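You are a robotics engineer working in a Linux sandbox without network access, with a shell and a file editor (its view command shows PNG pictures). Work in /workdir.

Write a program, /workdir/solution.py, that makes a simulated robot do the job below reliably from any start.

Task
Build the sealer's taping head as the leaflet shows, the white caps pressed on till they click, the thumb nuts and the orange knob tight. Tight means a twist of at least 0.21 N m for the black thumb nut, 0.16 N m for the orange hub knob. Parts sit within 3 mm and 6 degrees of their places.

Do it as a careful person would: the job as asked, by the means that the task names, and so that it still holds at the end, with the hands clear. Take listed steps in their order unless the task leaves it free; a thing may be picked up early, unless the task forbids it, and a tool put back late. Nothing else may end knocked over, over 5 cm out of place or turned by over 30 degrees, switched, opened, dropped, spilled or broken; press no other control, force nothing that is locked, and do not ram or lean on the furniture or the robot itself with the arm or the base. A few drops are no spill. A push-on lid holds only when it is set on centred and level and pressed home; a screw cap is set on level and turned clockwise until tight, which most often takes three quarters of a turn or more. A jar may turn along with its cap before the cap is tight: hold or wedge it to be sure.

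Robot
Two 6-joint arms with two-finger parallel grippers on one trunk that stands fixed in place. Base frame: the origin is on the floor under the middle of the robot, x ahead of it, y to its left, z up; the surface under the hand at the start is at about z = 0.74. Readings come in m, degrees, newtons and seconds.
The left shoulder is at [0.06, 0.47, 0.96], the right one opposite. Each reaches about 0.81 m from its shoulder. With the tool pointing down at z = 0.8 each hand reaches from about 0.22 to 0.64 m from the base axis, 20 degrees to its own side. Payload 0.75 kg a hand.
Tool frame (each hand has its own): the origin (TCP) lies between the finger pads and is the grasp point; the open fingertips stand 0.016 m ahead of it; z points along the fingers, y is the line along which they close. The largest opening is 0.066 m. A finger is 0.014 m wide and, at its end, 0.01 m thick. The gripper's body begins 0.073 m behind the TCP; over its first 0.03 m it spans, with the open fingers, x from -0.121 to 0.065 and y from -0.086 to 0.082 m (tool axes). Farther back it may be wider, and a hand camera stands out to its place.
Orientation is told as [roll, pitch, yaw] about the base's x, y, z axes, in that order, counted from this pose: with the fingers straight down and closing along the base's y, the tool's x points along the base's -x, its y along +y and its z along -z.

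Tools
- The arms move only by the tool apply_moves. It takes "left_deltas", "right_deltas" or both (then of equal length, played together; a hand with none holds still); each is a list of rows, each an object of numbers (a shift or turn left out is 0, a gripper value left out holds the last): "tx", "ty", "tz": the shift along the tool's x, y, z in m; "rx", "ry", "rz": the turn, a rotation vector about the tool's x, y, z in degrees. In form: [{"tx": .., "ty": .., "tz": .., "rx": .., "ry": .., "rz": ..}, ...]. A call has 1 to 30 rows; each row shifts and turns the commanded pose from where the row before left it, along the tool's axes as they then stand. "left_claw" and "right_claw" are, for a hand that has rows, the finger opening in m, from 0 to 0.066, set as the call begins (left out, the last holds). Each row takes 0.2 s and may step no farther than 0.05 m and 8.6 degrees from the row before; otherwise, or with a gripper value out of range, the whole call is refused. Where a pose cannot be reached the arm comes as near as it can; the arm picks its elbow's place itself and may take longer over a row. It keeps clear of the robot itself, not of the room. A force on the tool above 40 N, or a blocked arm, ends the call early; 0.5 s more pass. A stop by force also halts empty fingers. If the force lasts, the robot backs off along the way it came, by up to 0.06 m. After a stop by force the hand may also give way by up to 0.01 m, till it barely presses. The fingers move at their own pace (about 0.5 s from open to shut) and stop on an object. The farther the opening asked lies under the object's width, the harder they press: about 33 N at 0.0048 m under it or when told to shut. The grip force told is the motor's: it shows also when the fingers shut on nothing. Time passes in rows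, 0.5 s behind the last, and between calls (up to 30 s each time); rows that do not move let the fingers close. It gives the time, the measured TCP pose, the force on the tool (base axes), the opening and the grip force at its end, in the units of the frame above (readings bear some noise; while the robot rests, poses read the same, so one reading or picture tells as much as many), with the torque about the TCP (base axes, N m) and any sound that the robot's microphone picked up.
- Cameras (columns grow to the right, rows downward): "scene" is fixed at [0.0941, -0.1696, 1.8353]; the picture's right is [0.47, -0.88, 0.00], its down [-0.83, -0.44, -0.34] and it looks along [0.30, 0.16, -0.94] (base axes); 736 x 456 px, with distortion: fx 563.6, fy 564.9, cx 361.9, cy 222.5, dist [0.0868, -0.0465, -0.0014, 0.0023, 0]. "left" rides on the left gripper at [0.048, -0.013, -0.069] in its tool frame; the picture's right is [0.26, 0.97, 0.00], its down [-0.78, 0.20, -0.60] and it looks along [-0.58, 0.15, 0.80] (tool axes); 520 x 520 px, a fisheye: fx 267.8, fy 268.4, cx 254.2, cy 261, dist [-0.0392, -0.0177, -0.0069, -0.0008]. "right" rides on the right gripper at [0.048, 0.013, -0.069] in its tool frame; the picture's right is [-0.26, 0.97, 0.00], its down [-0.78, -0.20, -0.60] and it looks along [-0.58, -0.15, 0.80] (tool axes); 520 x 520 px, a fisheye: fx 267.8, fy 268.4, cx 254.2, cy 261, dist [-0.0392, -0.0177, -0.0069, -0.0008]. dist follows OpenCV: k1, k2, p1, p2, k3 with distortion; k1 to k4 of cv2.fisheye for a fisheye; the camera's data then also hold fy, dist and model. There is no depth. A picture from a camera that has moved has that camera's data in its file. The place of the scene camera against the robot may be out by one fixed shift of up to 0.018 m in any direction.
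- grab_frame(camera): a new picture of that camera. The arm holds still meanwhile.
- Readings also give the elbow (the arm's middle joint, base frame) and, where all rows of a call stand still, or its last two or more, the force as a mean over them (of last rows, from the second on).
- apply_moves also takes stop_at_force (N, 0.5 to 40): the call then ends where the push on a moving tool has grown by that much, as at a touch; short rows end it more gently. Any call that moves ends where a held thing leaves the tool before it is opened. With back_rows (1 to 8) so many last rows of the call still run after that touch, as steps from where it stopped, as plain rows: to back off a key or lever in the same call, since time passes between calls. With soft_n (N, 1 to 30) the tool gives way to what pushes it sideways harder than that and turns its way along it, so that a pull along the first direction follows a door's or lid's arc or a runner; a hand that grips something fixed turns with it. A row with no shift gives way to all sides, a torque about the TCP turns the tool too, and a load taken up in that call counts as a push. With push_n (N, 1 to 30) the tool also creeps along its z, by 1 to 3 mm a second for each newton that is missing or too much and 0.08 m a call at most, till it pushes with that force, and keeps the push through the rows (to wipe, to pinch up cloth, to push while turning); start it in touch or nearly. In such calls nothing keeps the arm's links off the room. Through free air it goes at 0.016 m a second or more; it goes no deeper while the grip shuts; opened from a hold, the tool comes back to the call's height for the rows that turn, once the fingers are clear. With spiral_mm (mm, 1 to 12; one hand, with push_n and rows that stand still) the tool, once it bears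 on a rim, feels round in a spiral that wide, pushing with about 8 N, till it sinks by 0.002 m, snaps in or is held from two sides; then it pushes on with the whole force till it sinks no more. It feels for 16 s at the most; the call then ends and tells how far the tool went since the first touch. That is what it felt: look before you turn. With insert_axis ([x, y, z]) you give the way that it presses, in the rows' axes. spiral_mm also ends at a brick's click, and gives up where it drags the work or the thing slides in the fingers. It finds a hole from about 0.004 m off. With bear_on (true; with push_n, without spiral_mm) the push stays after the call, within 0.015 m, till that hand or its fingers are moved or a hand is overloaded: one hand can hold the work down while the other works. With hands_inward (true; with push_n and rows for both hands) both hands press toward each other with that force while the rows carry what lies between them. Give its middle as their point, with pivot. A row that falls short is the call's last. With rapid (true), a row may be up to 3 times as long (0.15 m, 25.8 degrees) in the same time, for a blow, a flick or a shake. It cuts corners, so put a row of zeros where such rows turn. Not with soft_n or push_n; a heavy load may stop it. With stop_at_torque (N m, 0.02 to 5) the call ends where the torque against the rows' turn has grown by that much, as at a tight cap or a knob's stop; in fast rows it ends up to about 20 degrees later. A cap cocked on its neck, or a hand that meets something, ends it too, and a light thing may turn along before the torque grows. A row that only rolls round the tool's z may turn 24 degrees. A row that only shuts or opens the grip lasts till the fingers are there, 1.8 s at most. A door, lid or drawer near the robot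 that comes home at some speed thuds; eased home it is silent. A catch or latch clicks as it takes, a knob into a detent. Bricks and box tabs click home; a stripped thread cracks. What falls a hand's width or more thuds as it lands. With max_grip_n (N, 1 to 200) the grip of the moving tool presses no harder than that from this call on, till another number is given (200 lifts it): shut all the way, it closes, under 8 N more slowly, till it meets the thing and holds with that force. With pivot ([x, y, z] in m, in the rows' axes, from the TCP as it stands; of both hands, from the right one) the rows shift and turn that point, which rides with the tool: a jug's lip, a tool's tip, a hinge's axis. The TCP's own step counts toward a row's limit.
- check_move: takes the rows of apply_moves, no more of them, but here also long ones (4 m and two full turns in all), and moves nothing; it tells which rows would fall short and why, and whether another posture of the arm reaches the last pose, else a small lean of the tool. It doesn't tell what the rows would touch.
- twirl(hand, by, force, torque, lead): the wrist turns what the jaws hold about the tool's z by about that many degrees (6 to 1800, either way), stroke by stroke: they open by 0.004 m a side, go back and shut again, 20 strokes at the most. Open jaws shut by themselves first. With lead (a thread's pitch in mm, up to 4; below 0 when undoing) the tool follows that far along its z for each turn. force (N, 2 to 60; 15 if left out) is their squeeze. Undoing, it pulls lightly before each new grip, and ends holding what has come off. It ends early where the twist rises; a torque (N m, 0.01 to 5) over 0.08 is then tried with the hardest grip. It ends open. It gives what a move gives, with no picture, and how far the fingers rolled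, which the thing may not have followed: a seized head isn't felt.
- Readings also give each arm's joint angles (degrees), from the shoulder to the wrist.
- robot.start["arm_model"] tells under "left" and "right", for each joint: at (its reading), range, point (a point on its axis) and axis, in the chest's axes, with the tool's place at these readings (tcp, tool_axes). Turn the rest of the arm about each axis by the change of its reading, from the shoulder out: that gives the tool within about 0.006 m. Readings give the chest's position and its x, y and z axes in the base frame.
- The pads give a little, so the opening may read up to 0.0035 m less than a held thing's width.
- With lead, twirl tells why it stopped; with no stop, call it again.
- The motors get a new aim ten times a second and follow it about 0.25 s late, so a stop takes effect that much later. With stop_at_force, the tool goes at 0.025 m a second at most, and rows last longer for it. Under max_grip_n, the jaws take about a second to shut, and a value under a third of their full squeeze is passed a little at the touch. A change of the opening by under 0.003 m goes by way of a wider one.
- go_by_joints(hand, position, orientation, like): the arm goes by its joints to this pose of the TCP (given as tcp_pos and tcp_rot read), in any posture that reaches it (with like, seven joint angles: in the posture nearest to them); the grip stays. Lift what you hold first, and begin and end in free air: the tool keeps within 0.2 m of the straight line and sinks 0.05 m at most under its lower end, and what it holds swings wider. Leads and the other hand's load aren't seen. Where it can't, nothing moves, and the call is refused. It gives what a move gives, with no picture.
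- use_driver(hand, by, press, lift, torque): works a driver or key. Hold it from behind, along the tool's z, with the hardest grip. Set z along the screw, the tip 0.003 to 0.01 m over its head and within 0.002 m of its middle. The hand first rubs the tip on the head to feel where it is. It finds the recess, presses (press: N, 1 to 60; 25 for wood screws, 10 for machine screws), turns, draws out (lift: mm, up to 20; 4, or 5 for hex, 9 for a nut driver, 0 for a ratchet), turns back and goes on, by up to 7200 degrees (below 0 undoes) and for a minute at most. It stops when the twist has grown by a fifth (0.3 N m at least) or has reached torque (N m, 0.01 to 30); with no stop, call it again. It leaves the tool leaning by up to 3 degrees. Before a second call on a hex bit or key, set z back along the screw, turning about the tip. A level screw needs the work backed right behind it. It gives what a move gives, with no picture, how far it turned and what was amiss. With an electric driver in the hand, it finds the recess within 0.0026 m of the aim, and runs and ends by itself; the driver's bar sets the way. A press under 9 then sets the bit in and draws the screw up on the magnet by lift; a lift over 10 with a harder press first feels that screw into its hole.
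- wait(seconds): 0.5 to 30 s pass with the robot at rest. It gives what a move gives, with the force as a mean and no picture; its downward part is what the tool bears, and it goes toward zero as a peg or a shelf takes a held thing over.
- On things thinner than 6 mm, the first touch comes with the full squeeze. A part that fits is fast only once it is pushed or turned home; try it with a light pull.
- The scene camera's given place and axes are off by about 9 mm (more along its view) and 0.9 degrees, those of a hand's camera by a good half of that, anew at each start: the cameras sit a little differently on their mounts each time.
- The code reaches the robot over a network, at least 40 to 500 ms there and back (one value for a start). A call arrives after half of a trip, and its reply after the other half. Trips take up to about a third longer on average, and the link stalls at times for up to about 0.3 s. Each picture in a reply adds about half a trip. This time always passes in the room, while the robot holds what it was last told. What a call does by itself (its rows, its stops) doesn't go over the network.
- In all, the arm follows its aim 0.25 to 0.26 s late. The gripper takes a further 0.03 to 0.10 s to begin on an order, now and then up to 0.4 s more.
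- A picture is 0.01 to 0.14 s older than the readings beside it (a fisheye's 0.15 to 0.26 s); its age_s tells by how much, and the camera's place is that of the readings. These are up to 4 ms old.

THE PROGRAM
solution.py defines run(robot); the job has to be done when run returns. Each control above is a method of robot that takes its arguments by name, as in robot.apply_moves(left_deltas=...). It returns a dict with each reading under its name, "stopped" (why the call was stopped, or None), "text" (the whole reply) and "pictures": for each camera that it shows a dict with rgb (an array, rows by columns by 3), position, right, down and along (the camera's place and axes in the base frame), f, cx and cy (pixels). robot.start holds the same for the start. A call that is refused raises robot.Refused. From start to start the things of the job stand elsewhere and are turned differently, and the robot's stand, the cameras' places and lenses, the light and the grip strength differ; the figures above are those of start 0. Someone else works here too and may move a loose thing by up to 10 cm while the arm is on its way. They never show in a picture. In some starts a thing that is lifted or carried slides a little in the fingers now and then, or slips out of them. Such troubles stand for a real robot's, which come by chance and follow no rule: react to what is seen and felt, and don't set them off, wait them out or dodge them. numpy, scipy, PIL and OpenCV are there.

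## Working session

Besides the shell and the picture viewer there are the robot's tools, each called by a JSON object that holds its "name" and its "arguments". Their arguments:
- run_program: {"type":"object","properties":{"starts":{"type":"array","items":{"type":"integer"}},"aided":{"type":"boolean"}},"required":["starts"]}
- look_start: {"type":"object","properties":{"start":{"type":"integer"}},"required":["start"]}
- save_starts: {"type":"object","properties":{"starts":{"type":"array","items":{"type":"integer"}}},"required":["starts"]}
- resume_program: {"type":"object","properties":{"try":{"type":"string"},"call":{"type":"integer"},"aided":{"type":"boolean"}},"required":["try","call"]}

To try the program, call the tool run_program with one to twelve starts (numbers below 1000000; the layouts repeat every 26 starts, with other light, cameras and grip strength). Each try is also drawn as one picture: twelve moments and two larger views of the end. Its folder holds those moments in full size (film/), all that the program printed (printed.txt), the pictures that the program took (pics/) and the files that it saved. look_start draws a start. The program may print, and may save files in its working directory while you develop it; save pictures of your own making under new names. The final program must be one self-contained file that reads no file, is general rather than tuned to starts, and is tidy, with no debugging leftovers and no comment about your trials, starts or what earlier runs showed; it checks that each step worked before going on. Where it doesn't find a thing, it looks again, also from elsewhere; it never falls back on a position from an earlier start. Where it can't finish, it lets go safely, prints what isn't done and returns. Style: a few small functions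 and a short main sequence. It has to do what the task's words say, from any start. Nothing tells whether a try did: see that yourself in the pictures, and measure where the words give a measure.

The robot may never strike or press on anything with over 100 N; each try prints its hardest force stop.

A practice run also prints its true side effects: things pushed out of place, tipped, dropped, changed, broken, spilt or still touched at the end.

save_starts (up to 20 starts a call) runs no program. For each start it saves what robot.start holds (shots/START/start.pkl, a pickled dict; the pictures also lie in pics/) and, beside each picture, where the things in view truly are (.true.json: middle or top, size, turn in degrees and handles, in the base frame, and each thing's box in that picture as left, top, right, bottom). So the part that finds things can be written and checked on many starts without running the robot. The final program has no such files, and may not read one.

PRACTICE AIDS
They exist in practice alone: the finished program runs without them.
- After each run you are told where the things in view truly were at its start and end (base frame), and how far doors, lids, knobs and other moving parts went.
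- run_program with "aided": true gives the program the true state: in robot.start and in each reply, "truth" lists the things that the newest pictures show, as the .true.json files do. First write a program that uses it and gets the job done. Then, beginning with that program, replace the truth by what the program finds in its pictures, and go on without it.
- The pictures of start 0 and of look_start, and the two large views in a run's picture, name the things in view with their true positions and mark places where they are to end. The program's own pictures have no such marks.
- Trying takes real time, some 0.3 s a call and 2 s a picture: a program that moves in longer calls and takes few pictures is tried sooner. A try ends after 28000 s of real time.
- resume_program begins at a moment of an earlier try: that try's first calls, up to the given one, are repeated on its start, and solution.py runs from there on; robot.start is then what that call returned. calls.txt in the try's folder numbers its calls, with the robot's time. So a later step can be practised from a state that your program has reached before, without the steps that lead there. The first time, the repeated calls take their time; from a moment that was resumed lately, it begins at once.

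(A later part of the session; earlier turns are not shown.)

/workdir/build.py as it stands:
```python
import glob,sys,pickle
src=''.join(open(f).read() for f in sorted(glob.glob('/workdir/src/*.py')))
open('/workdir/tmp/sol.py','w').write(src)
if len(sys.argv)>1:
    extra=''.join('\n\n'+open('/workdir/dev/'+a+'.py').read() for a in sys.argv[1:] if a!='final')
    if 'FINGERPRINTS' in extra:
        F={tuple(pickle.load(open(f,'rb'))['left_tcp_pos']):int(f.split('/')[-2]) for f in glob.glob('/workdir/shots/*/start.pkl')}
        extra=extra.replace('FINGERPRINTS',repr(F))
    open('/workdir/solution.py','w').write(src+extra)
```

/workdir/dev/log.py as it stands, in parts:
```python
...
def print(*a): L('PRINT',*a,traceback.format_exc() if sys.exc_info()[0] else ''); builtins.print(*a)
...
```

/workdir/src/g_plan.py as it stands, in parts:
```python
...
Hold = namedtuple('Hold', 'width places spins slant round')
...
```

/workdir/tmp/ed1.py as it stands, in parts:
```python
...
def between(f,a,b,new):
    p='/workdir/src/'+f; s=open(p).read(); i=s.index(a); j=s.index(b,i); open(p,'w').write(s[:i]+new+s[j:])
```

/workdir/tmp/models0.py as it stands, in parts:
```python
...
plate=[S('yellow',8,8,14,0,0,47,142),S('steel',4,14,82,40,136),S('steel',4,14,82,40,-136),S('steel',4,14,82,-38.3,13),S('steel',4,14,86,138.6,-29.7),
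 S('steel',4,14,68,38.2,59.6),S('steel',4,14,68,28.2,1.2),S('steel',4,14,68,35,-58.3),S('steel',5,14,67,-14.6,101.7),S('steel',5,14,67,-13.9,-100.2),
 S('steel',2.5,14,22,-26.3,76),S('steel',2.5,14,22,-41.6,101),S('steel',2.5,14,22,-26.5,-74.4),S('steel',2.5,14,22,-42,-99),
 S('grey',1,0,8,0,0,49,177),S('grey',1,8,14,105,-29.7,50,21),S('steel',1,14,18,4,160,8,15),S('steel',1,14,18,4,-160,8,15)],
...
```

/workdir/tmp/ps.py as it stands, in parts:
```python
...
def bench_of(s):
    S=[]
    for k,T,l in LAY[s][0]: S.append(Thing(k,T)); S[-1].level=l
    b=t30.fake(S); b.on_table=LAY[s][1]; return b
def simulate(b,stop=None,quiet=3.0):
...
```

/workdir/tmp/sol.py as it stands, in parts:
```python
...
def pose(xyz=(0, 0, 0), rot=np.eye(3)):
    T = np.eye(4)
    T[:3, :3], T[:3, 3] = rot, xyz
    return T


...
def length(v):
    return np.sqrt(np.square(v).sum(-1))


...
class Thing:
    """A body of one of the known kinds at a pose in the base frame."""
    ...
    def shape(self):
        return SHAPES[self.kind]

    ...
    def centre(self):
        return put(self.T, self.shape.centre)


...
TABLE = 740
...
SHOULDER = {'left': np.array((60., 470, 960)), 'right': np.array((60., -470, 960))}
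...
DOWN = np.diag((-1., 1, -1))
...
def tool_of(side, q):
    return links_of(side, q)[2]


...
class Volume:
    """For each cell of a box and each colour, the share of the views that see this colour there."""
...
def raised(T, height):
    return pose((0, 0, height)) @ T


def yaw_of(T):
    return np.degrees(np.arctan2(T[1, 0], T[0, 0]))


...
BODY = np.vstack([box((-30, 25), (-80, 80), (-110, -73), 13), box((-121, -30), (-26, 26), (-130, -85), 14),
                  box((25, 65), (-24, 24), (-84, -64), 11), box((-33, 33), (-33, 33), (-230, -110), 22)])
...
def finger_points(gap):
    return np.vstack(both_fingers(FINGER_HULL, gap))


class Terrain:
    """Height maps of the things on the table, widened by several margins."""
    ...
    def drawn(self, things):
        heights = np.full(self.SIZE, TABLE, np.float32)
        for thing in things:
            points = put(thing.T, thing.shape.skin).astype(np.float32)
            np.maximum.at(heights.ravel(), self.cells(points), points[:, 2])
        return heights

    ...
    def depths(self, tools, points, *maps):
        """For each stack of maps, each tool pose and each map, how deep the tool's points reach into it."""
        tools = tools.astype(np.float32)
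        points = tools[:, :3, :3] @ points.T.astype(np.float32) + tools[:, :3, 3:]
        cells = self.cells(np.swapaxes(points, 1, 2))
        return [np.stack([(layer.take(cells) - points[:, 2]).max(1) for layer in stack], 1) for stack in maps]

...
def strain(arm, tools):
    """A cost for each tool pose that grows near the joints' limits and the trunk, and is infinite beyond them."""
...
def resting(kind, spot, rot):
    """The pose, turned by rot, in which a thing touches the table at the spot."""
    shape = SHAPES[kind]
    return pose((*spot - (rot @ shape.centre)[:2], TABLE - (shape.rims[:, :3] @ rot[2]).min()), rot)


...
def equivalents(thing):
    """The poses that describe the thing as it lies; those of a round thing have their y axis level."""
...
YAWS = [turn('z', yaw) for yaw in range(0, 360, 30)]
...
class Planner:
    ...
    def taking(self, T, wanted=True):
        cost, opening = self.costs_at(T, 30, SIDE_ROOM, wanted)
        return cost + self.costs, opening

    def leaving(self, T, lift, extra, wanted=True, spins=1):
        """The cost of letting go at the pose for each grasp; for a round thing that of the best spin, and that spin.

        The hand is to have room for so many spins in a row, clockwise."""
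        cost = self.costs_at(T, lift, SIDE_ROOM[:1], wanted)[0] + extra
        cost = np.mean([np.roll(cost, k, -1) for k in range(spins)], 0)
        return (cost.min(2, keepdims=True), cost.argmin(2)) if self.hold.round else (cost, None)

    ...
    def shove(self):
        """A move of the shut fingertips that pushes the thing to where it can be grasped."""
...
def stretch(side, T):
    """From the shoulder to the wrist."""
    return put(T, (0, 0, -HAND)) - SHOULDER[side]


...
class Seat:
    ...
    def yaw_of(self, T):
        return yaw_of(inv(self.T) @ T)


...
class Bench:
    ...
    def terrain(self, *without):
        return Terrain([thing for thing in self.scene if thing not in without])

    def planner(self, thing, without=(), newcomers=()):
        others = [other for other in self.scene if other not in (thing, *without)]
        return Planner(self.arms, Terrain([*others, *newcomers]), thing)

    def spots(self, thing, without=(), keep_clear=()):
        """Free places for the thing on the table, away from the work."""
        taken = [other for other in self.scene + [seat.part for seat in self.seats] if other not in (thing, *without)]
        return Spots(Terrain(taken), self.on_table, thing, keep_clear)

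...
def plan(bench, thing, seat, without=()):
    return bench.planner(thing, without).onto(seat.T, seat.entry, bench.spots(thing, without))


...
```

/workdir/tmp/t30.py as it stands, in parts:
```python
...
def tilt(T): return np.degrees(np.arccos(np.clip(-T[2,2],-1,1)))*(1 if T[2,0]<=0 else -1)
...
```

```bash
cd /workdir; cat tmp/ps.py; cat dev/log.py; cat tmp/ed1.py; cat src/b_parts.py
```

```text
"""ps.py layouts... : offline planner simulation"""
from dv import *
from t30 import FA,tilt,ang
import t30
LAY=pickle.load(open('/workdir/tmp/layouts.pkl','rb'))
def bench_of(s):
    S=[]
    for k,T,l in LAY[s][0]: S.append(Thing(k,T)); S[-1].level=l
    b=t30.fake(S); b.on_table=LAY[s][1]; return b
def simulate(b,stop=None,quiet=3.0):
    o=''; moves=0
    for k,seat in enumerate(b.seats):
        if k==stop: return seat
        cleared=[]; p=' | '+seat.kind; t0=time.time(); worst=0
        for n in range(9):
            try: m=next_move(b,seat,cleared)
            except Unfinished: p+=' NONE'; worst=99; break
            t=m.thing
            if not np.isfinite(m.cost): p+=ang(t)+' FAIL'; worst=99; break
            p+=' %s%s%s%.1f[%.0f>%.0f]'%('' if t.kind==seat.kind else '<'+t.kind+'>',ang(t),m.arm.side[0],m.cost,tilt(m.source@m.grasp),tilt(m.target@m.grasp)); worst=max(worst,m.cost,9*(n>0)); moves+=1
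            t.T=m.target
            if m.final: break
            if m.opening==0: p+="SHOVE"
            t.T=resting(t.kind,t.centre[:2],levelled(t.T))
        else: p+=' LOOP'
        b.forget(t); b.scene.append(seat.part); seat.done=True
        try:
            if seat.kind in SCREWS:
                arm,tools=best_stroke(b.arms,b.terrain(seat.part),seat.part,*TURNING[seat.kind][:2]); p+=' {%s %d t%.0f}'%(arm.side[0],15*len(tools)-15,tilt(tools[0])); worst=max(worst,9*(len(tools)<5))
            if seat.kind=='cap':
                arm,tool=best_grasp(b.arms,b.terrain(seat.part),seat.part,PRESSING,0)
            if any(seat is st[-1] for st in b.stages):
                for sw in b.stages[0]:
                    hold=PINCHING['cap' if b.stages[1][-1].done else 'axle']; arm,tool=best_grasp(b.arms,b.terrain(),Thing(sw.kind,sw.T),hold,hold.width+24)
        except (Mishap,Unfinished) as e: p+=' {FAIL %s}'%e; worst=99
        if time.time()-t0>15: p+=' %.0fs'%(time.time()-t0)
        if worst>quiet: o+=p
    return '%d moves'%moves+o
if __name__=='__main__':
  for s in map(int,sys.argv[1:]):
    b=bench_of(s); t0=time.time(); o=simulate(b)
    print(s,b.plate.T[:2,3].round(),'%.0fs'%(time.time()-t0),o.replace(' roller',''),flush=True)
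import pickle,time,traceback,builtins,sys
np.set_printoptions(precision=1,suppress=True,linewidth=220)
class Dev: calls=0; t=0; snaps=[]; f=None; bench=None; view=None; depth=0; part=0; limit=4500
def L(*a):
    Dev.f=Dev.f or open('log.txt','w'); builtins.print('%4d %6.1f'%(Dev.calls,Dev.t),*a,file=Dev.f,flush=True)
def wrap(owner,name,before=None,after=None):
    get=(lambda: globals()[name]) if owner is None else (lambda: getattr(owner,name)); old=get()
    def new(*a,**k):
        s=before(*a,**k) if before else None
        r=old(*a,**k)
        if after: after(r,s,*a,**k)
        return r
    globals().__setitem__(name,new) if owner is None else setattr(owner,name,new)
STD=('time:','left_','right_','chest','left joints','right joints','stops so far','truth')
def f1(a): return '['+' '.join('%.1f'%x for x in np.ravel(a))+']'
def f2(a): return '['+' '.join('%.2f'%x for x in np.ravel(a))+']'
def P6(T): return f1(T[:3,3])+f1(spin_of(T[:3,:3]))
def FT(arm): return 'F'+f1(arm.readings[arm.side+'_force'])+' T'+f2(arm.readings[arm.side+'_torque'])
def _call(r,s,arm,name,**k):
    Dev.calls+=1; R=arm.readings; Dev.t=R['time']
    odd=[l for l in R['text'].split('\n') if l and not l.startswith(STD)] if name!='grab_frame' else []
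    opt=' '.join('%s=%s'%(a,np.round(b,3) if not isinstance(b,str) else b) for a,b in k.items() if 'deltas' not in a and a!='insert_axis')
    if name!='grab_frame' and (odd or R['stopped'] or 'push' in opt or 'claw=0.0 ' in opt+' '): L('  call',opt,'gap %.1f'%arm.gap,'grip',R[arm.side+'_finger_force'],FT(arm),' | '.join(odd).replace('; the commanded pose is now the measured one','').replace(' (the readings are from after the stop)',''))
    if odd and not getattr(Dev,'keys',0) and 'sound' in ' '.join(odd): Dev.keys=1; L('KEYS',list(R))
    if R['stopped']: L('  .',[l for l in R['text'].split('\n') if l.startswith('stops so far')])
wrap(Arm,'call',after=_call)
def _look(v,s,arm):
    v.n=Dev.calls; v.side=arm.side; v.gap=arm.gap; v.mount=arm.model.mount; p=dict(arm.readings['pictures'][arm.side]); p['rgb']=cv2.imencode('.jpg',p['rgb'],[1,95,cv2.IMWRITE_JPEG_SAMPLING_FACTOR,cv2.IMWRITE_JPEG_SAMPLING_FACTOR_444])[1]
    pickle.dump(dict(pic=p,T=v.T,side=arm.side,gap=arm.gap,mount=v.mount,q=v.q,gain=v.gain,truth=arm.readings.get('truth')),open('v%04d.pkl'%v.n,'wb'))
wrap(Arm,'look',after=_look)
def _fol(r,s,arm,path,free=True,**k):
    T=path[-1]; p=arm.grip[:3,3] if arm.held else (0,0,0); e=put(arm.tool,p)-put(T,p)
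    L('   %s %s n%d to %s miss %s%s %s'%(arm.side[0],'free' if free else 'touch',len(path),f1(put(T,p)),f1(e),f1(spin_of(arm.tool[:3,:3]@T[:3,:3].T)),FT(arm)))
    pickle.dump(dict(n=Dev.calls,t=Dev.t,side=arm.side,free=free,held=arm.held and arm.held.kind,q0=s[0],aim0=s[1],bias0=s[2],target=arm.joints(np.array(path)),q=arm.q,aim=arm.aim,sent=Dev.sent,k=k,way=arm.landing[0],ok=r),open('moves.pkl','ab'))
wrap(Arm,'follow',lambda arm,*a,**k:(arm.q,arm.aim,arm.bias.copy()),_fol)
wrap(Arm,'send',lambda arm,aims,*a,**k:setattr(Dev,'sent',np.array(aims)))
def snap(tag,views,things,T0,scene):
    pickle.dump(dict(tag=tag,views=[(v.n,v.T) for v in views],ks=[scene.index(t) for t in things if t in scene],T0=T0,scene=[(t.kind,t.T,t.loose) for t in scene]),open('snaps.pkl','ab'))
def _ft0(things,*a,**k): Dev.depth+=1; return things[0].T
def _ft(r,T0,things,views,scene,spread,a=None,b=None,**kw):
    Dev.depth-=1
    if Dev.depth: return
    thing=things[0]; frame=a if isinstance(a,np.ndarray) else b
    F=pose(thing.centre) if frame is None else frame; d=inv(F)@thing.T@inv(T0)@F; s=support(things,views[-1:],scene)
    L('  fit',thing.kind,'v%d'%views[-1].n,'moved',P6(d),'sup %.2f/%d'%s,'at',f1(thing.centre),'yaw %.1f'%yaw_of(thing.T) if 'arm' in thing.kind else ''); snap('fit' if scene else 'grip',views,things,T0,scene or Dev.bench.scene)
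wrap(None,'fit_things',_ft0,_ft); wrap(None,'search_fit',_ft0,_ft)
def _fc(r,T0,view,things,scene,spread,reach):
    if Dev.depth: return
    p=put(view.T,(0,0,120)); d=view.T@inv(T0); L('  cam v%d'%view.n,'moved',f1(put(d,p)-p)+f2(spin_of(d[:3,:3])),'sup',*['%.2f/%d'%support([t],[view],scene) for t in things]); snap('cam',[view],things,T0,scene)
wrap(None,'fit_camera',lambda v,*a:v.T,_fc)
def describe(t): return '%s(%.0f %.0f %.0f t%.0f%s s%.2f)'%(t.kind,*t.centre,np.degrees(np.arccos(np.clip(t.T[2,2],-1,1))),'L' if t.level else '',t.support)
def _in(*a,**k): Dev.depth+=1; return time.process_time(),list(Dev.bench.scene) if Dev.bench else []
def _ts(r,s,views,scene,*a):
    Dev.depth-=1; L('stock %.0fs'%(time.process_time()-s[0]),len(scene),' '.join(describe(t) for t in scene if t not in s[1]))
    pickle.dump(dict(views=[(v.n,v.T) for v in views],scene=[(t.kind,t.T,t.loose,t.level) for t in scene],before=[(t.kind,t.T,t.loose,t.level) for t in s[1]],on_table=r),open('stock%04d.pkl'%Dev.calls,'wb'))
wrap(None,'take_stock',_in,_ts)
def _out(*a,**k): Dev.depth-=1
wrap(None,'first_sight_of_plate',_in,_out)
def tiltof(T): return np.degrees(np.arccos(np.clip(-T[2,2],-1,1)))*(1 if T[2,0]<=0 else -1)
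def _pm(b,m,seat):
    if m.arm is None: return L('MOVE none',describe(m.thing))
    L('MOVE',describe(m.thing),m.arm.side,'cost %.1f open %.0f tilt %.0f>%.0f'%(m.cost,m.opening,tiltof(m.source@m.grasp),tiltof(m.target@m.grasp)),'tcp',f1(m.grasp[:3,3]),'final' if m.final else 'via',f1(m.target[:3,3]))
wrap(None,'carry_out',_pm)
def note(name,owner=None): wrap(owner,name,lambda *a,**k:L(' '+name.upper()))
for n in('put_down','aim_at','lower','recover','set_aside','examine','tighten','press_home','centre_swings','reach_for','stand_back'): note(n)
for n in('search_near','search_all'): note(n,Bench)
def _mi(self,*a): Exception.__init__(self,*a); L('MISHAP',*a,'<',' < '.join(f.name for f in traceback.extract_stack()[-2:-9:-1] if f.name!='new'))
Mishap.__init__=_mi
wrap(None,'examine',after=lambda r,s,b,seat,*a:L('DONE' if seat.done else 'ON' if seat.part in b.scene else 'NOT ON',seat.kind))
for n in('slip_on','start_thread'): wrap(None,n,lambda arm,seat,ab,w,n=n:L(' '+n.upper(),w,f1(on_seat(seat,arm))),lambda r,s,arm,seat,ab,w:L('  ->',r,f1(on_seat(seat,arm)),FT(arm)))
wrap(None,'lower',after=lambda r,s,arm,seat,d:L('  lowered',f1(on_seat(seat,arm)),'for %.0f'%d,FT(arm)))
wrap(None,'turn_once',after=lambda r,s,arm,seat,tools,limit=None:L('  stroke n%d'%len(tools),limit,'->',r))
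wrap(None,'line_up',after=lambda r,s,arm,T,tol:L('  lined',tol,f1((arm.tool@arm.grip-T@arm.grip)[:3,3])))
wrap(None,'centre_swings',after=lambda r,s,b:L('CENTRED' if r else 'NOT CENTRED',*['%.1f'%x.yaw_of(x.part.T) for x in b.stages[0]]))
wrap(Arm,'push',after=lambda r,s,arm,*a,**k:L('  pushed to',f1((arm.tool@arm.grip)[:3,3] if arm.held else arm.tool[:3,3]),FT(arm)))
def _nm(r,t,*a):
    if time.process_time()-t>10: L('  planned in %.0fs'%(time.process_time()-t))
wrap(None,'next_move',lambda *a:time.process_time(),_nm)
def _fp(b,seat):
    save_state(b)
    if Dev.t>Dev.limit: raise KeyboardInterrupt
wrap(None,'fit_part',_fp)
def _cap(arm,*a,**k):
    if Dev.t>Dev.limit+300: raise KeyboardInterrupt
wrap(Arm,'call',_cap)
def print(*a): L('PRINT',*a,traceback.format_exc() if sys.exc_info()[0] else ''); builtins.print(*a)
def _bi(b,robot): Dev.bench=b
wrap(Bench,'__init__',_bi)
def save_state(bench,extra=None):
    keep=[(a.robot,a.readings) for a in bench.arms]
    for a in bench.arms: a.robot=a.readings=None
    import io; f=io.BytesIO(); f.write(pickle.dumps(plain((bench,extra)))); open('state%04d.pkl'%Dev.calls,'wb').write(f.getvalue())
    for a,k in zip(bench.arms,keep): a.robot,a.readings=k
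def plain(o,memo=None):
    memo={} if memo is None else memo
    if id(o) in memo: return memo[id(o)]
    if type(o).__name__ in('Bench','Arm','Model','Thing','Seat'):
        d=memo[id(o)]={'__cls':type(o).__name__}; d.update({k:plain(v,memo) for k,v in o.__dict__.items()}); return d
    if isinstance(o,(list,tuple)): return type(o)(plain(x,memo) for x in o)
    if isinstance(o,dict): return {k:plain(v,memo) for k,v in o.items()}
    return o
def unplain(o,memo=None):
    memo={} if memo is None else memo
    if id(o) in memo: return memo[id(o)]
    if isinstance(o,dict) and '__cls' in o:
        x=memo[id(o)]=object.__new__(globals()[o['__cls']]); x.__dict__.update({k:unplain(v,memo) for k,v in o.items() if k!='__cls'}); return x
    if isinstance(o,(list,tuple)): return type(o)(unplain(x,memo) for x in o)
    if isinstance(o,dict): return {k:unplain(v,memo) for k,v in o.items()}
    return o
def load_state(path,robot):
    bench,extra=unplain(pickle.load(open(path,'rb'))); R=dict(robot.start); Dev.bench=bench; Dev.calls=int(path[-8:-4])
    for a in bench.arms: a.robot,a.readings=robot,R
    return bench,extra
import re
def sub(f,a,b,n=1):
    p='/workdir/src/'+f; s=open(p).read(); assert s.count(a)>=1,(f,a); assert n!=1 or s.count(a)==1,(f,a,s.count(a)); open(p,'w').write(s.replace(a,b))
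def between(f,a,b,new):
    p='/workdir/src/'+f; s=open(p).read(); i=s.index(a); j=s.index(b,i); open(p,'w').write(s[:i]+new+s[j:])


# ---------------------------------------------------------------- the parts, each with z = 0 at its foot

TABLE = 740
POSTS = [(38, 134), (38, -134), (-39, 12)]
AXLES = [(37, 58), (27, 0), (33, -58)]
PIVOTS = [(-15, 100), (-15, -100)]
MAST = (135, -30)
AXLE_AT, BLACK_PIN_AT, BLUE_PIN_AT, LINK_HOLE_AT = 85, -32, 34.5, 103


def roller(colour, radius, height, bore, *more):
    return Shape(Solid(colour, radius, 0, height), Solid('hole', bore, 0, height), *more)


def rubber_roller(colour):
    return Shape(Solid(colour, 24, 1.2, 48.8), Solid('bush', 10.4, 0, 50), Solid('hole', 5.6, 0, 50))


def swing_arm(colour, pin):
    tail = min(pin, 0)
    return Shape(Solid(colour, 8.9, 0, 5.8, (AXLE_AT + tail) / 2, 0, (AXLE_AT - tail) / 2),
                 Solid(colour, 10.9, 0, 55.8), Solid('hole', 5.8, 0, 55.8),
                 Solid('steel', 4.9, 6, 57.6, AXLE_AT), Solid('steel', 2.7, 58, 65.6, AXLE_AT),
                 Solid('steel', 5.8, 6, 13.8, pin), Solid('steel', 2.9, 14, 28.5, pin))


SHAPES = {
    'plate': Shape(
        Solid('yellow', 8, 12.3, 15.8, 0, 0, 47, 142), Solid('grey', 1, 0, 11.8, 0, 0, 49, 179),
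        Solid('grey', 8, 12, 15.8, 102, -30, 46, 14), Solid('steel', 3.8, 16, 91.5, *MAST),
        *(Solid('steel', 3.8, 16, 87.7, *at) for at in POSTS),
        *(Solid('steel', 3.9, 16, 71.6, *at) for at in AXLES),
        *(Solid('steel', 4.9, 16, 71.7, *at) for at in PIVOTS),
        *(Solid('steel', 2.4, 16, 25.4, x, side * y) for x, y in ((-28, 74.5), (-43.5, 99.5)) for side in (1, -1)),
        *(Solid('steel', 2, 16, 20.2, 3, side * 160.5, 6, 13.5) for side in (1, -1))),
    'board': Shape(Solid('wood', .5, 0, 9.5, 0, 0, 164, 99),
                   *(Solid('wood', 2.6, 9.5, 27.5, x, y) for x in (0, 66, 132) for y in (-66, 0, 66) if x or y > 0)),
    'leaflet': Shape(Solid('white', .5, 0, 1, 0, 0, 149.5, 209.5)),
    'rack': Shape(*(Solid('white', 1, 0, 15.3, x, 0, 6, 84) for x in (65, -65)), Solid('white', .5, 0, 4, 0, 0, 60, 11.3)),
    'cover': Shape(
        Solid('yellow', 8, 0, 3.8, 0, 0, 47, 142), Solid('ruddy', 6, 4, 16, 10), Solid('ruddy', 10.9, 16, 33.6, 10),
        Solid('bush', 1, 3.5, 3.9, -27, -79, 12, 33), *(Solid('hole', 4.6, 0, 3.8, *at) for at in POSTS)),
    'roll': Shape(Solid('brown', 57.9, 0, 48), Solid('core', 40.5, 0, 48), Solid('hole', 37.6, 0, 48)),
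    'hub': Shape(Solid('black', 44.9, 0, 3.6), Solid('black', 10.9, 3.6, 65.4), Solid('hole', 4.4, 0, 65.4),
                 *(Solid('black', 2, 3.6, 45.2, *turn('z', a)[:2, 0] * 22, 13, 0, a) for a in (90, 210, 330))),
    'black arm': swing_arm('black', BLACK_PIN_AT),
    'blue arm': swing_arm('blue', BLUE_PIN_AT),
    'link': Shape(Solid('grey', 8.9, 0, 8.8, 0, 0, LINK_HOLE_AT),
                  *(Solid('hole', 4.2, 0, 8.8, side * LINK_HOLE_AT) for side in (1, -1))),
    'red roller': rubber_roller('red'),
    'black roller': rubber_roller('black'),
    'brass roller': roller('brass', 13.8, 53.3, 4.7),
    'white roller': roller('white', 11.9, 53.6, 4.6),
    'knob': Shape(Solid('orange', 17, 7, 19), Solid('orange', 9.4, 0, 7), Solid('hole', 4.3, 0, 19),
                  *(Solid('orange', 6, 7, 18.2, *turn('z', a)[:2, 0] * 13.4) for a in range(0, 360, 60))),
    'nut': Shape(Solid('black', 13.6, 6.5, 15.7), Solid('black', 8.9, 0, 6.5), Solid('hole', 4.2, 0, 15.7)),
    'cap': Shape(Solid('white', 8.9, 0, 12.1), Solid('hole', 3.6, 0, 8)),
    'tube': roller('steel', 7.9, 59.6, 4.4)}
```

```bash
cd /workdir/tmp; python3 ../build.py; cat dv.py | head -30; cat t30.py | head -40; cat > t60.py <<'E'
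from ps import *
for s in (3,15,25,6,10):
    b=bench_of(s); seat=simulate(b,stop=2)
    t=[t for t in b.scene if t.kind=='link'][0]
    pl=b.planner(t)
    print(s,'plate',b.plate.T[:2,3].round(),round(yaw_of(b.plate.T)),'link',t.centre.round(),round(yaw_of(t.T)),'tilt',tilt(t.T@pose(rot=DOWN)),'seat',seat.T[:3,3].round(),round(yaw_of(seat.T)))
    for T,c,o in pl.sources: print('  take',c.min((1,2)).round(1))
    c,_=pl.leaving(seat.T,seat.entry+25,0); print('  leave',c.min((1,2)).round(1), np.isfinite(c).sum((1,2)))
    m=plan(b,t,seat); print('  plan',m.cost,m.final)
E
python3 t60.py
```

```text
from sol import *
from geo import log,start,sheet,truth
from zoom import crop
import pickle,sys,time
np.set_printoptions(precision=2,suppress=True,linewidth=200)
R0=np.diag([-1.,1,-1])
from models0 import NAMES
def tcp(st,h): return pose(1000*np.array(st[h+'_tcp_pos']),turn('xyz',st[h+'_tcp_rot'])@R0)
_m={}
def mounts(s,h):
    if (s,h) not in _m:
        st=start(s); v=View(st['pictures'][h]); told=inv(tcp(st,h))@v.T; _m[s,h]=told,true_mount(v,told,66)
    return _m[s,h]
def mkview(l,s):
    h=l['cam']; told,m=mounts(s,h); v=View(l['pic']); v.read=v.T@inv(told); v.T=v.read@m; v.mount=m; v.hand=h; v.q=l['st'][h+'_joint angles']
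    blank_hand(v,v.read,l['st'][h+'_finger_gap']*1000); return v
def overlay(v,things,scene,k=1.5,dim=True):
    im=(255*(np.clip(v.rgb,0,255)/255.)**.8*(np.where(v.clear,1,.6)[...,None] if dim else 1)).astype(np.uint8); im=cv2.resize(im,None,fx=k,fy=k,interpolation=cv2.INTER_CUBIC)
    for t in things:
        f=trace(v,*visible_edges(v,t,scene),2)
        if not len(f.points): continue
        w=match(f,np.zeros(len(f.points)),2)[1]
        for u,wi in zip(v.pixels(f.points),w): cv2.circle(im,tuple(np.rint(((u+.5)*k-.5)*16).astype(int)),9,(0,255,255) if wi>.25 else (255,0,255),-1,cv2.LINE_AA,4)
    return im[::-1,::-1]
def truth_things(s,SH):
    out=[]
    for t in truth(s%26):
        n=NAMES[t['name']].replace('_',' ')
        if t['tilt']>1: continue
        sh=SH[n]; P=sh.rims[:,:3]; c=(P.min(0)+P.max(0))/2
from dv import *
class FA:
    def __init__(s,side): s.side=side; s.model=Model(side,np.eye(4)); s.bad_poses=[]
def fake(S):
    b=object.__new__(Bench); b.arms=[FA('left'),FA('right')]; b.scene=S; b.plate=S[0]; b.phantoms=[]; b.stages=leaflet_steps(b.plate); P=S[0].T
    c=grid(*(np.arange(a,b_,3) for a,b_ in zip(Volume.LOW[:2],Volume.HIGH[:2]))); b.on_table=np.uint8((c[...,0]>P[0,3]-160)&(abs(c[...,1]-P[1,3])<645))
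    def loose(kind):
        t=[t for t in b.scene if t.kind==kind and t.loose]
        if not t: raise Unfinished('none')
        return t
    b.loose=loose
    return b
def tilt(T): return np.degrees(np.arccos(np.clip(-T[2,2],-1,1)))*(1 if T[2,0]<=0 else -1)
def ang(t): return '' if t.T[2,2]>.95 else '(%.0f)'%np.degrees(np.arccos(t.T[2,2].clip(-1,1)))
def simulate(b,stop=None):
    o=''
    for k,seat in enumerate(b.seats):
        if k==stop: return seat
        cleared=[]; o+=' | '+seat.kind; t0=time.time()
        for n in range(7):
            try: m=next_move(b,seat,cleared)
            except Unfinished: o+=' NONE'; break
            t=m.thing
            if not np.isfinite(m.cost): o+=ang(t)+' FAIL'; break
            o+=' %s%s%s%.1f[%.0f>%.0f]'%('' if t.kind==seat.kind else '<'+t.kind+'>',ang(t),m.arm.side[0],m.cost,tilt(m.source@m.grasp),tilt(m.target@m.grasp))
            t.T=m.target
            if m.final: break
            t.T=resting(t.kind,t.centre[:2],levelled(t.T))
        b.forget(t); b.scene.append(seat.part); seat.done=True
        try:
            if seat.kind in SCREWS:
                arm,tools=best_stroke(b.arms,b.terrain(seat.part),seat.part,*TURNING[seat.kind][:2]); o+=' {%s %d t%.0f}'%(arm.side[0],15*len(tools)-15,tilt(tools[0]))
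            if seat.kind=='cap':
                arm,tool=best_grasp(b.arms,b.terrain(seat.part),seat.part,PRESSING,0); o+=' {%s t%.0f}'%(arm.side[0],tilt(tool))
            if any(seat is st[-1] for st in b.stages):
                for sw in b.stages[0]:
                    hold=PINCHING['cap' if b.stages[1][-1].done else 'axle']; arm,tool=best_grasp(b.arms,b.terrain(),Thing(sw.kind,sw.T),hold,hold.width+24); o+=' {pinch %s t%.0f}'%(arm.side[0],tilt(tool))
        except (Mishap,Unfinished) as e: o+=' {FAIL %s}'%e
        if time.time()-t0>12: o+=' %.0fs'%(time.time()-t0)
    return o
3 plate [479. -99.] 0 link [501. 239. 761.] 166 tilt 0.0283889736191201 seat [463. -82. 770.] 74
  take [0.3 inf]
  take [0.3 inf]
  leave [inf  0.] [  0 181]
  plan inf None
15 plate [ 480. -200.] 0 link [652. 116. 760.] 1 tilt 0.06019984828771936 seat [ 464. -182.  770.] 74
  take [1.7 inf]
  take [1.7 inf]
  leave [inf  0.] [  0 237]
  plan inf None
25 plate [ 479. -101.] 0 link [488. 241. 761.] 155 tilt 0.0534010376453058 seat [463. -83. 770.] 74
  take [0.3 inf]
  take [0.3 inf]
  leave [inf  0.] [  0 185]
  plan inf None
6 plate [480.   0.] 0 link [438. 337. 761.] 171 tilt -0.015691609392132422 seat [464.  18. 770.] 74
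  take [0.3 inf]
  take [0.3 inf]
  leave [0.2 0.1] [79 96]
  plan 1.1413726003192002 True
10 plate [480.   1.] 0 link [535. 311. 761.] 177 tilt 0.032571927800798144 seat [464.  19. 770.] 74
  take [0.3 inf]
  take [0.3 inf]
  leave [0.2 0.1] [84 98]
  plan 0.9883333106018565 True
```

```bash
cd /workdir/tmp; cat > t61.py <<'E'
from ps import *
def draw(b,extra=(),name='m0.png',spots=()):
    H=b.terrain().heights; im=np.clip((H-TABLE)*3+60*(H>TABLE+.1),0,255).astype(np.uint8); im=cv2.applyColorMap(im,cv2.COLORMAP_JET)
    ot=cv2.resize(b.on_table,None,fx=Volume.CELL/2,fy=Volume.CELL/2,interpolation=0)
    x0,y0=((np.array(Volume.LOW[:2])-Terrain.LOW)/2).astype(int)
    M=np.zeros(H.shape,bool); xs=min(ot.shape[0],H.shape[0]-x0); ys=min(ot.shape[1],H.shape[1]-y0); M[x0:x0+xs,y0:y0+ys]=ot[:xs,:ys]
    im[~M]=0
    for s in spots: cv2.circle(im,(int((s[1]-Terrain.LOW[1])/2),int((s[0]-Terrain.LOW[0])/2)),2,(255,255,255),-1)
    for sh in SHOULDER.values():
        for r in (560,680): cv2.circle(im,(int((sh[1]-Terrain.LOW[1])/2),int((sh[0]-Terrain.LOW[0])/2)),r//2,(150,150,150),1)
    im=im[60:400,100:800][::-1,::-1]; im=cv2.resize(im,None,fx=1.6,fy=1.6,interpolation=0)
    return im
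if __name__=='__main__':
  ims=[]
  for s in (3,15):
    b=bench_of(s); seat=simulate(b,stop=2)
    t=[t for t in b.scene if t.kind=='link'][0]
    pl=b.planner(t); sp=b.spots(t); onward=pl.leaving(seat.T,seat.entry+25,0)[0]; al=[]
    for yaw in YAWS[:6]:
        for spot in sp(yaw):
            al.append(spot)
            T=resting('link',spot,yaw); c=pl.taking(T)[0]
            if np.isfinite(c.min((1,2))).all(): print(s,round(yaw_of(T)),spot,c.min((1,2)).round(1),(c+onward).min(),(c+pl.sources[0][1]).min())
    ims.append(draw(b,spots=al))
  cv2.imwrite('m0.png',np.vstack(ims))
E
python3 t61.py
```

```text
(no output)
```

View /workdir/tmp/m0.png

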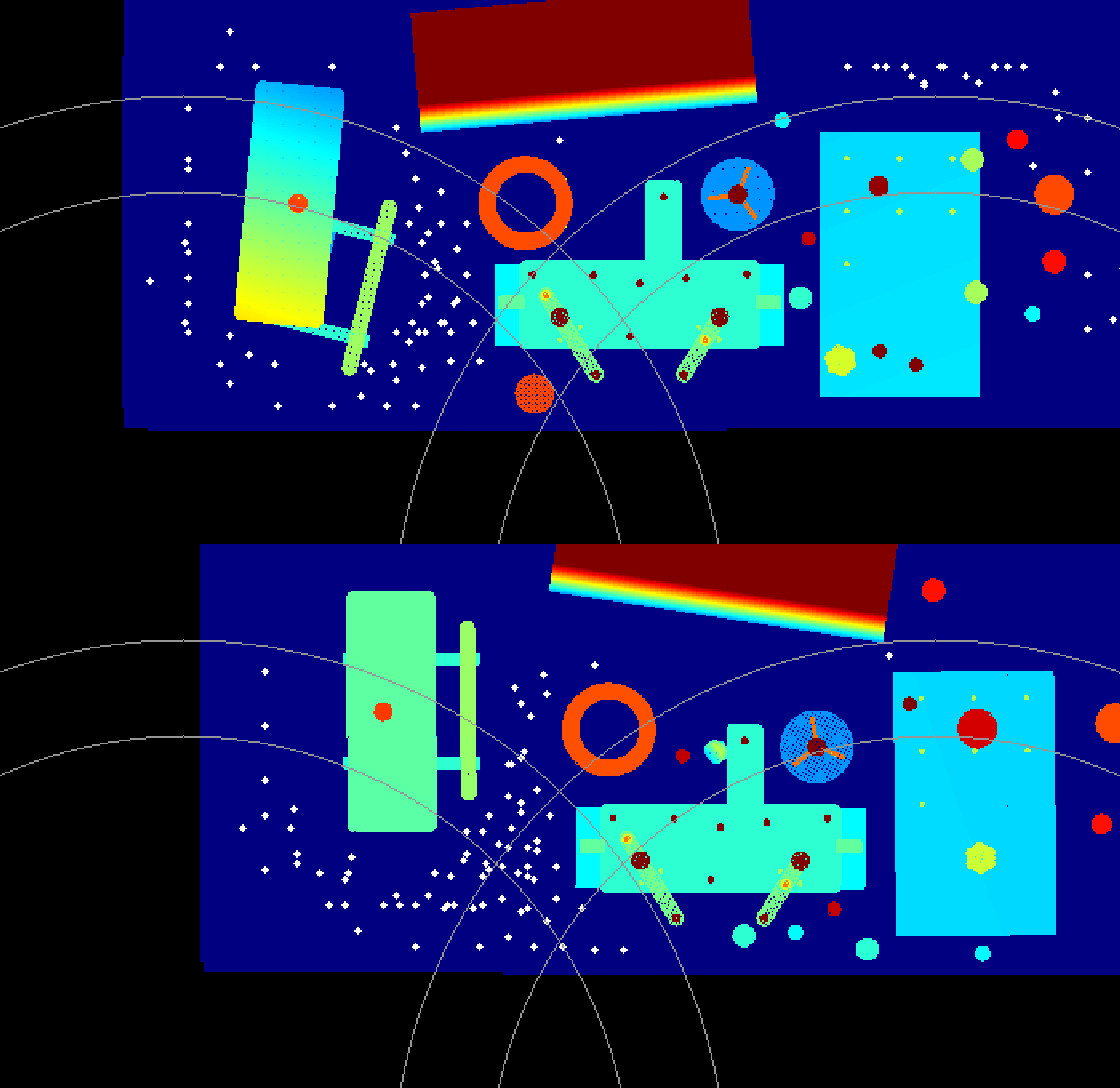

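```bash
cd /workdir/tmp; cat > ed12.py <<'E'
from ed1 import *
between('g_plan.py',"    'link': Hold(","    'cover': Hold(","""    'link': Hold(17.8, [(x, 0, z, ahead, abs(x) / 60 + cost) for x in range(-50, 51, 10) for z, ahead, cost in (
        (4.4, 5, .25), (4.4, 9, .45), (4.4, 12, .6), (6, 12, 1), (7, 14, 2))], (0, 180), 50, False),
""")
E
python3 ed12.py; python3 ../build.py; export OMP_NUM_THREADS=1; (python3 ps.py 3 10 > o1.txt &) ; python3 ps.py 15 25 > o2.txt; sleep 5; cat o1.txt o2.txt
```

```text
3 [479. -99.] 17s 25 moves | blue arm <red>r0.2[10>10] l2.5[0>0] r0.5[-20>-20] | link l10.6[-0>0] r6.6[-30>-30] | cover l4.6[-2>5] l2.2[45>45] | roll l8.5[30>30] r4.3[40>40]
10 [480.   1.] 23s 24 moves | blue arm l5.9[40>40] r0.0[0>0] | red <cap>r3.4[-30>-30] r0.4[15>15] | tube r2.0[-0>0] l0.0[5>5] | nut r3.8[20>20] l0.8[-15>-15] {l 195 t5} | nut <hub>r1.9[20>20] r3.6[40>40] {l 135 t15} | roll FAIL
15 [ 480. -200.] 21s 27 moves | link l8.3[-20>-20] r2.3[-10>-10] | brass r4.5[50>50] | cover l5.4[20>20] r2.8[40>40] | nut <hub>r0.4[20>20] <roll>r3.6[35>35] <hub>l0.0[0>0] <knob>r0.0[0>0] <knob>r0.0[0>0] <roll>r1.3[0>0](50) FAIL {r 195 t0}
25 [ 479. -101.] 24s 30 moves | blue arm l4.1[-30>-30] r0.1[5>5] | link l6.8[-0>0] r2.8[-5>-5] | tube <roll>r5.1[45>45] <hub>r1.9[25>25] <cover>l1.5[10>10] <cover>l1.5[20>20] <roll>l0.0[0>0] <nut>r1.0[15>15] <nut>l0.1[0>0] <nut>r2.0[-10>-10] <nut>l0.3[5>5] LOOP | cover l6.2[-30>-30] l2.9[40>40] | nut NONE {r 195 t0} | roll r4.7[40>40]
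```

```bash
cd /workdir/tmp; cat > t62.py <<'E'
from t61 import *
ims=[]
for s,k,kind in ((10,18,'roll'),(15,16,'nut'),(25,12,'tube'),(0,6,'cap')):
    b=bench_of(s); seat=simulate(b,stop=k); print(s,seat.kind,seat.T[:3,3])
    for t in [t for t in b.scene if t.kind==kind and t.loose]:
        pl=b.planner(t); print('  ',t.centre,ang(t),t.level,'effort',pl.effort,[c.min((1,2)) for _,c,_ in pl.sources])
        free=b.planner(t,without=[o for o in b.scene if o.loose]); print('   alone',free.effort)
        print('   leave',pl.leaving(seat.T,seat.entry+25,0)[0].min((1,2)),'shove',pl.shove().cost,free.shove().cost)
    ims.append(draw(b,spots=[t.centre])[60:500,200:1000])
cv2.imwrite('m0.png',np.vstack([np.hstack(ims[:2]),np.hstack(ims[2:])]))
E
python3 t62.py
```

```text
10 roll [614.77 -28.56 760.  ]
   [634.77 189.67 764.18]  True effort 0.2177119497996629 [array([0.22,  inf])]
   alone 0.2177119497996629
   leave [inf inf] shove 1.6482032976576593 1.6482032976576593
15 nut [ 440.76 -188.02  820.  ]
   [ 602.25 -196.26  752.51] (50) False effort inf [array([inf, inf])]
   alone inf
   leave [2.66 0.  ] shove inf inf
25 tube [440.49 -89.05 756.  ]
   [775.98  85.72 747.56] (90) True effort inf [array([inf, inf]), array([inf, inf])]
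   alone inf
   leave [0.6 0. ] shove inf inf
0 cap [340.78  -5.26 814.  ]
   [601.93  25.61 746.06]  True effort inf [array([inf, inf])]
   alone inf
   leave [0. 0.] shove inf inf
```

View /workdir/tmp/m0.png

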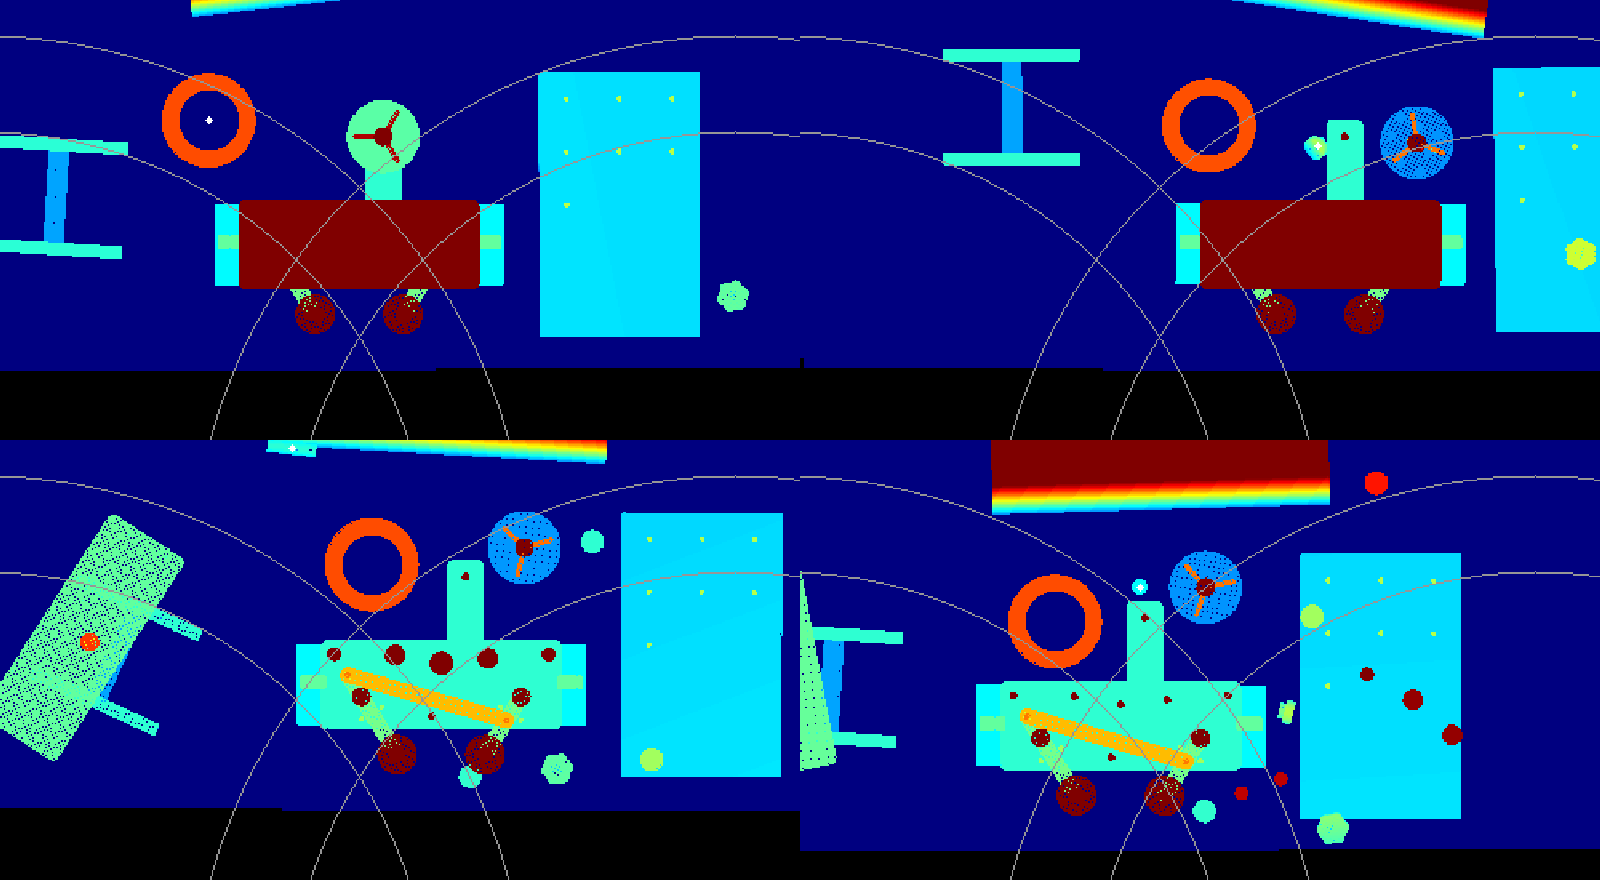

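```bash
cd /workdir/tmp; cat ../src/e_kinematics.py | head -70; ls ../runs | tail -12; ls ../runs/018_start25 | head -20; cat ../runs/018_start25/printed.txt | head
```

```text
# ---------------------------------------------------------------- the arms' geometry

SHOULDER = {'left': np.array((60., 470, 960)), 'right': np.array((60., -470, 960))}
UPPER_ARM, FOREARM, HAND = np.array((60., 0, 300)), 300, 199.8
DOWN = np.diag((-1., 1, -1))


def poses(places, rots):
    places, rots = np.asarray(places), np.asarray(rots)
    T = np.zeros(np.broadcast_shapes(places.shape[:-1], rots.shape[:-2]) + (4, 4))
    T[..., :3, :3], T[..., :3, 3], T[..., 3, 3] = rots, places, 1
    return T


def about(axis, degrees):
    """Turns about one of the axes 0, 1, 2, for any array of angles."""
    angle, i, j = np.radians(degrees), (axis + 1) % 3, (axis + 2) % 3
    rots = np.zeros(np.shape(angle) + (3, 3))
    rots[..., axis, axis], rots[..., i, i], rots[..., j, j] = 1, np.cos(angle), np.cos(angle)
    rots[..., j, i], rots[..., i, j] = np.sin(angle), -np.sin(angle)
    return rots


def links_of(side, q):
    """The places and axes of the six joints, and the tool's pose."""
    rot, axes = np.eye(3), []
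    for k, axis in enumerate((2, 1, 1, 2, 1, 2)):
        rot = rot @ about(axis, q[..., k])
        axes.append(rot[..., axis])
        if k == 1:
            elbow = SHOULDER[side] + rot @ UPPER_ARM
    wrist = elbow + FOREARM * axes[3]
    places = np.stack(np.broadcast_arrays(SHOULDER[side], SHOULDER[side], elbow, wrist, wrist, wrist), -2)
    return places, np.stack(axes, -2), poses(wrist + HAND * axes[5], rot)


def tool_of(side, q):
    return links_of(side, q)[2]


def joints_of(side, T):
    """The joint angles for tool poses, elbow up."""
    wrist = T[..., :3, 3] - HAND * T[..., :3, 2] - SHOULDER[side]
    upper, crank = length(UPPER_ARM), np.arctan2(UPPER_ARM[0], UPPER_ARM[2])
    bend = np.arccos(np.clip((length(wrist) ** 2 - upper ** 2 - FOREARM ** 2) / (2 * upper * FOREARM), -1, 1))
    lean = np.arctan2(length(wrist[..., :2]), wrist[..., 2])
    lean = lean - np.arctan2(FOREARM * np.sin(bend), upper + FOREARM * np.cos(bend))
    waist = np.arctan2(wrist[..., 1], wrist[..., 0])
    M = np.swapaxes(about(2, np.degrees(waist)) @ about(1, np.degrees(lean + bend)), -1, -2) @ T[..., :3, :3]
    return np.degrees(np.stack([waist, lean - crank, bend + crank, np.arctan2(M[..., 1, 2], M[..., 0, 2]),
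                                np.arccos(np.clip(M[..., 2, 2], -1, 1)), np.arctan2(M[..., 2, 1], -M[..., 2, 0])], -1))


class Model:
    """How an arm's true geometry differs from its readings, learnt from pictures of the base plate.

    The 18 errors are the joints' offsets, the base's shift and turn, and the camera's shift and turn."""
    SPREAD = np.diag((.3, .4, .3, 2.5, 2, 2.2, 1.5, 1.2, 1, .2, .35, .15, .6, .6, .6, .3, .3, .06))
    SPREAD[(0, 7, 6), (3, 3, 4)] = -.78, -2, 6.6

    def __init__(self, side, mount):
        self.side, self.first_mount, self.errors, self.sightings = side, mount, np.zeros(18), []

    @property
    def base(self):
        return pose(SHOULDER[self.side] + self.errors[6:9], spin(self.errors[9:12])) @ pose(-SHOULDER[self.side])

    @property
017_start61
017_start64
017_start66
017_start69
017_start72
017_start74
017_start76
018_start10
018_start15
018_start23
018_start25
018_start8
calls.txt
film
film.png
log.txt
moves.pkl
pics
printed.txt
snaps.pkl
solution.py
state0063.pkl
stock0063.pkl
v0004.pkl
v0006.pkl
v0008.pkl
v0010.pkl
v0012.pkl
v0014.pkl
v0016.pkl
v0018.pkl
v0020.pkl
```

```bash
cd /workdir/tmp; cat > t63.py <<'E'
from t61 import *
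def why(b,terrain,thing,tools,lift,gap):
    tools=tools.reshape(-1,4,4); tl=np.degrees(np.arccos(np.clip(-tools[...,2,2],-1,1))); ok=(tl<85)&(abs(tools[:,2,1])<.3); tools=tools[ok]; tl=tl[ok]
    itself=terrain.drawn([thing])
    dB=np.maximum(*terrain.depths(tools,BODY,terrain.for_body,[itself+3]))[:,0]
    dF,dI=terrain.depths(tools,finger_points(gap),terrain.for_fingers,[itself]); dF=dF[:,0]; dI=dI[:,0]
    for arm in b.arms:
        r0=np.array([length(stretch(arm.side,T)) for T in tools]); s0=strain(arm,tools); s1=strain(arm,raised(tools,lift))
        free=(dB<=0)&(dF<=0)&(dI<=0)
        print('   ',arm.side,'reach',np.isfinite(s0).sum(),np.isfinite(s0+s1).sum(),'free',free.sum(),'min stretch free',r0[free].min(initial=999).round(), 'tilt there',tl[free][r0[free].argmin()].round() if free.any() else None)
        k=np.isfinite(s0+s1)
        if k.any():
            d=np.maximum(np.maximum(dB,dF),dI); i=np.where(k)[0][d[k].argmin()]; print('      best reachable depth body/finger/itself',dB[i].round(1),dF[i].round(1),dI[i].round(1),'tilt',tl[i].round())
if __name__=='__main__':
  for s,k,kind in ((10,18,'roll'),(15,16,'nut'),(25,12,'tube'),(0,6,'cap')):
    b=bench_of(s); seat=simulate(b,stop=k); print(s,seat.kind,seat.T[:3,3])
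    for t in [t for t in b.scene if t.kind==kind and t.loose]:
        pl=b.planner(t,without=[o for o in b.scene if o.loose])
        if kind=='roll':
            for drop in (0,12,24): T=raised(seat.T,drop); why(b,pl.terrain,Thing(kind,T),T@pl.grasps,seat.entry+25-drop,pl.hold.width+7)
        else:
            for T in equivalents(t): why(b,pl.terrain,Thing(kind,T),T@pl.grasps,30,pl.hold.width+7)
  for q3 in (20,26,30,34): print(q3,length(stretch('left',tool_of('left',np.array([0,30,q3,0,60,0.])))))
E
python3 t63.py
```

```text
10 roll [614.77 -28.56 760.  ]
    left reach 17 17 free 578 min stretch free 600.0 tilt there 50.0
      best reachable depth body/finger/itself 16.5 2.4 0.8 tilt 50.0
    right reach 185 159 free 578 min stretch free 593.0 tilt there 35.0
      best reachable depth body/finger/itself -0.5 4.0 -10.9 tilt 35.0
    left reach 22 18 free 1328 min stretch free 599.0 tilt there 50.0
      best reachable depth body/finger/itself 4.5 -9.6 0.8 tilt 50.0
    right reach 192 163 free 1328 min stretch free 564.0 tilt there 45.0
      best reachable depth body/finger/itself -12.5 -8.0 -10.9 tilt 35.0
    left reach 24 20 free 2402 min stretch free 599.0 tilt there 45.0
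      best reachable depth body/finger/itself -7.5 -21.6 0.8 tilt 50.0
    right reach 190 163 free 2402 min stretch free 553.0 tilt there 50.0
      best reachable depth body/finger/itself -24.5 -15.7 -10.9 tilt 35.0
15 nut [ 440.76 -188.02  820.  ]
    left reach 0 0 free 3 min stretch free 834.0 tilt there 12.0
    right reach 288 288 free 3 min stretch free 642.0 tilt there 12.0
      best reachable depth body/finger/itself 7.5 3.1 -9.8 tilt 33.0
25 tube [440.49 -89.05 756.  ]
    left reach 0 0 free 0 min stretch free 999.0 tilt there None
    right reach 0 0 free 0 min stretch free 999.0 tilt there None
    left reach 0 0 free 0 min stretch free 999.0 tilt there None
    right reach 0 0 free 0 min stretch free 999.0 tilt there None
0 cap [340.78  -5.26 814.  ]
    left reach 232 232 free 55 min stretch free 699.0 tilt there 0.0
      best reachable depth body/finger/itself 1.4 15.3 -1.5 tilt 55.0
    right reach 16 13 free 55 min stretch free 733.0 tilt there 0.0
      best reachable depth body/finger/itself -7.4 74.8 -1.7 tilt 50.0
20 604.1997988258418
26 600.9694581409748
30 597.9001360438036
34 594.1024386289408
```

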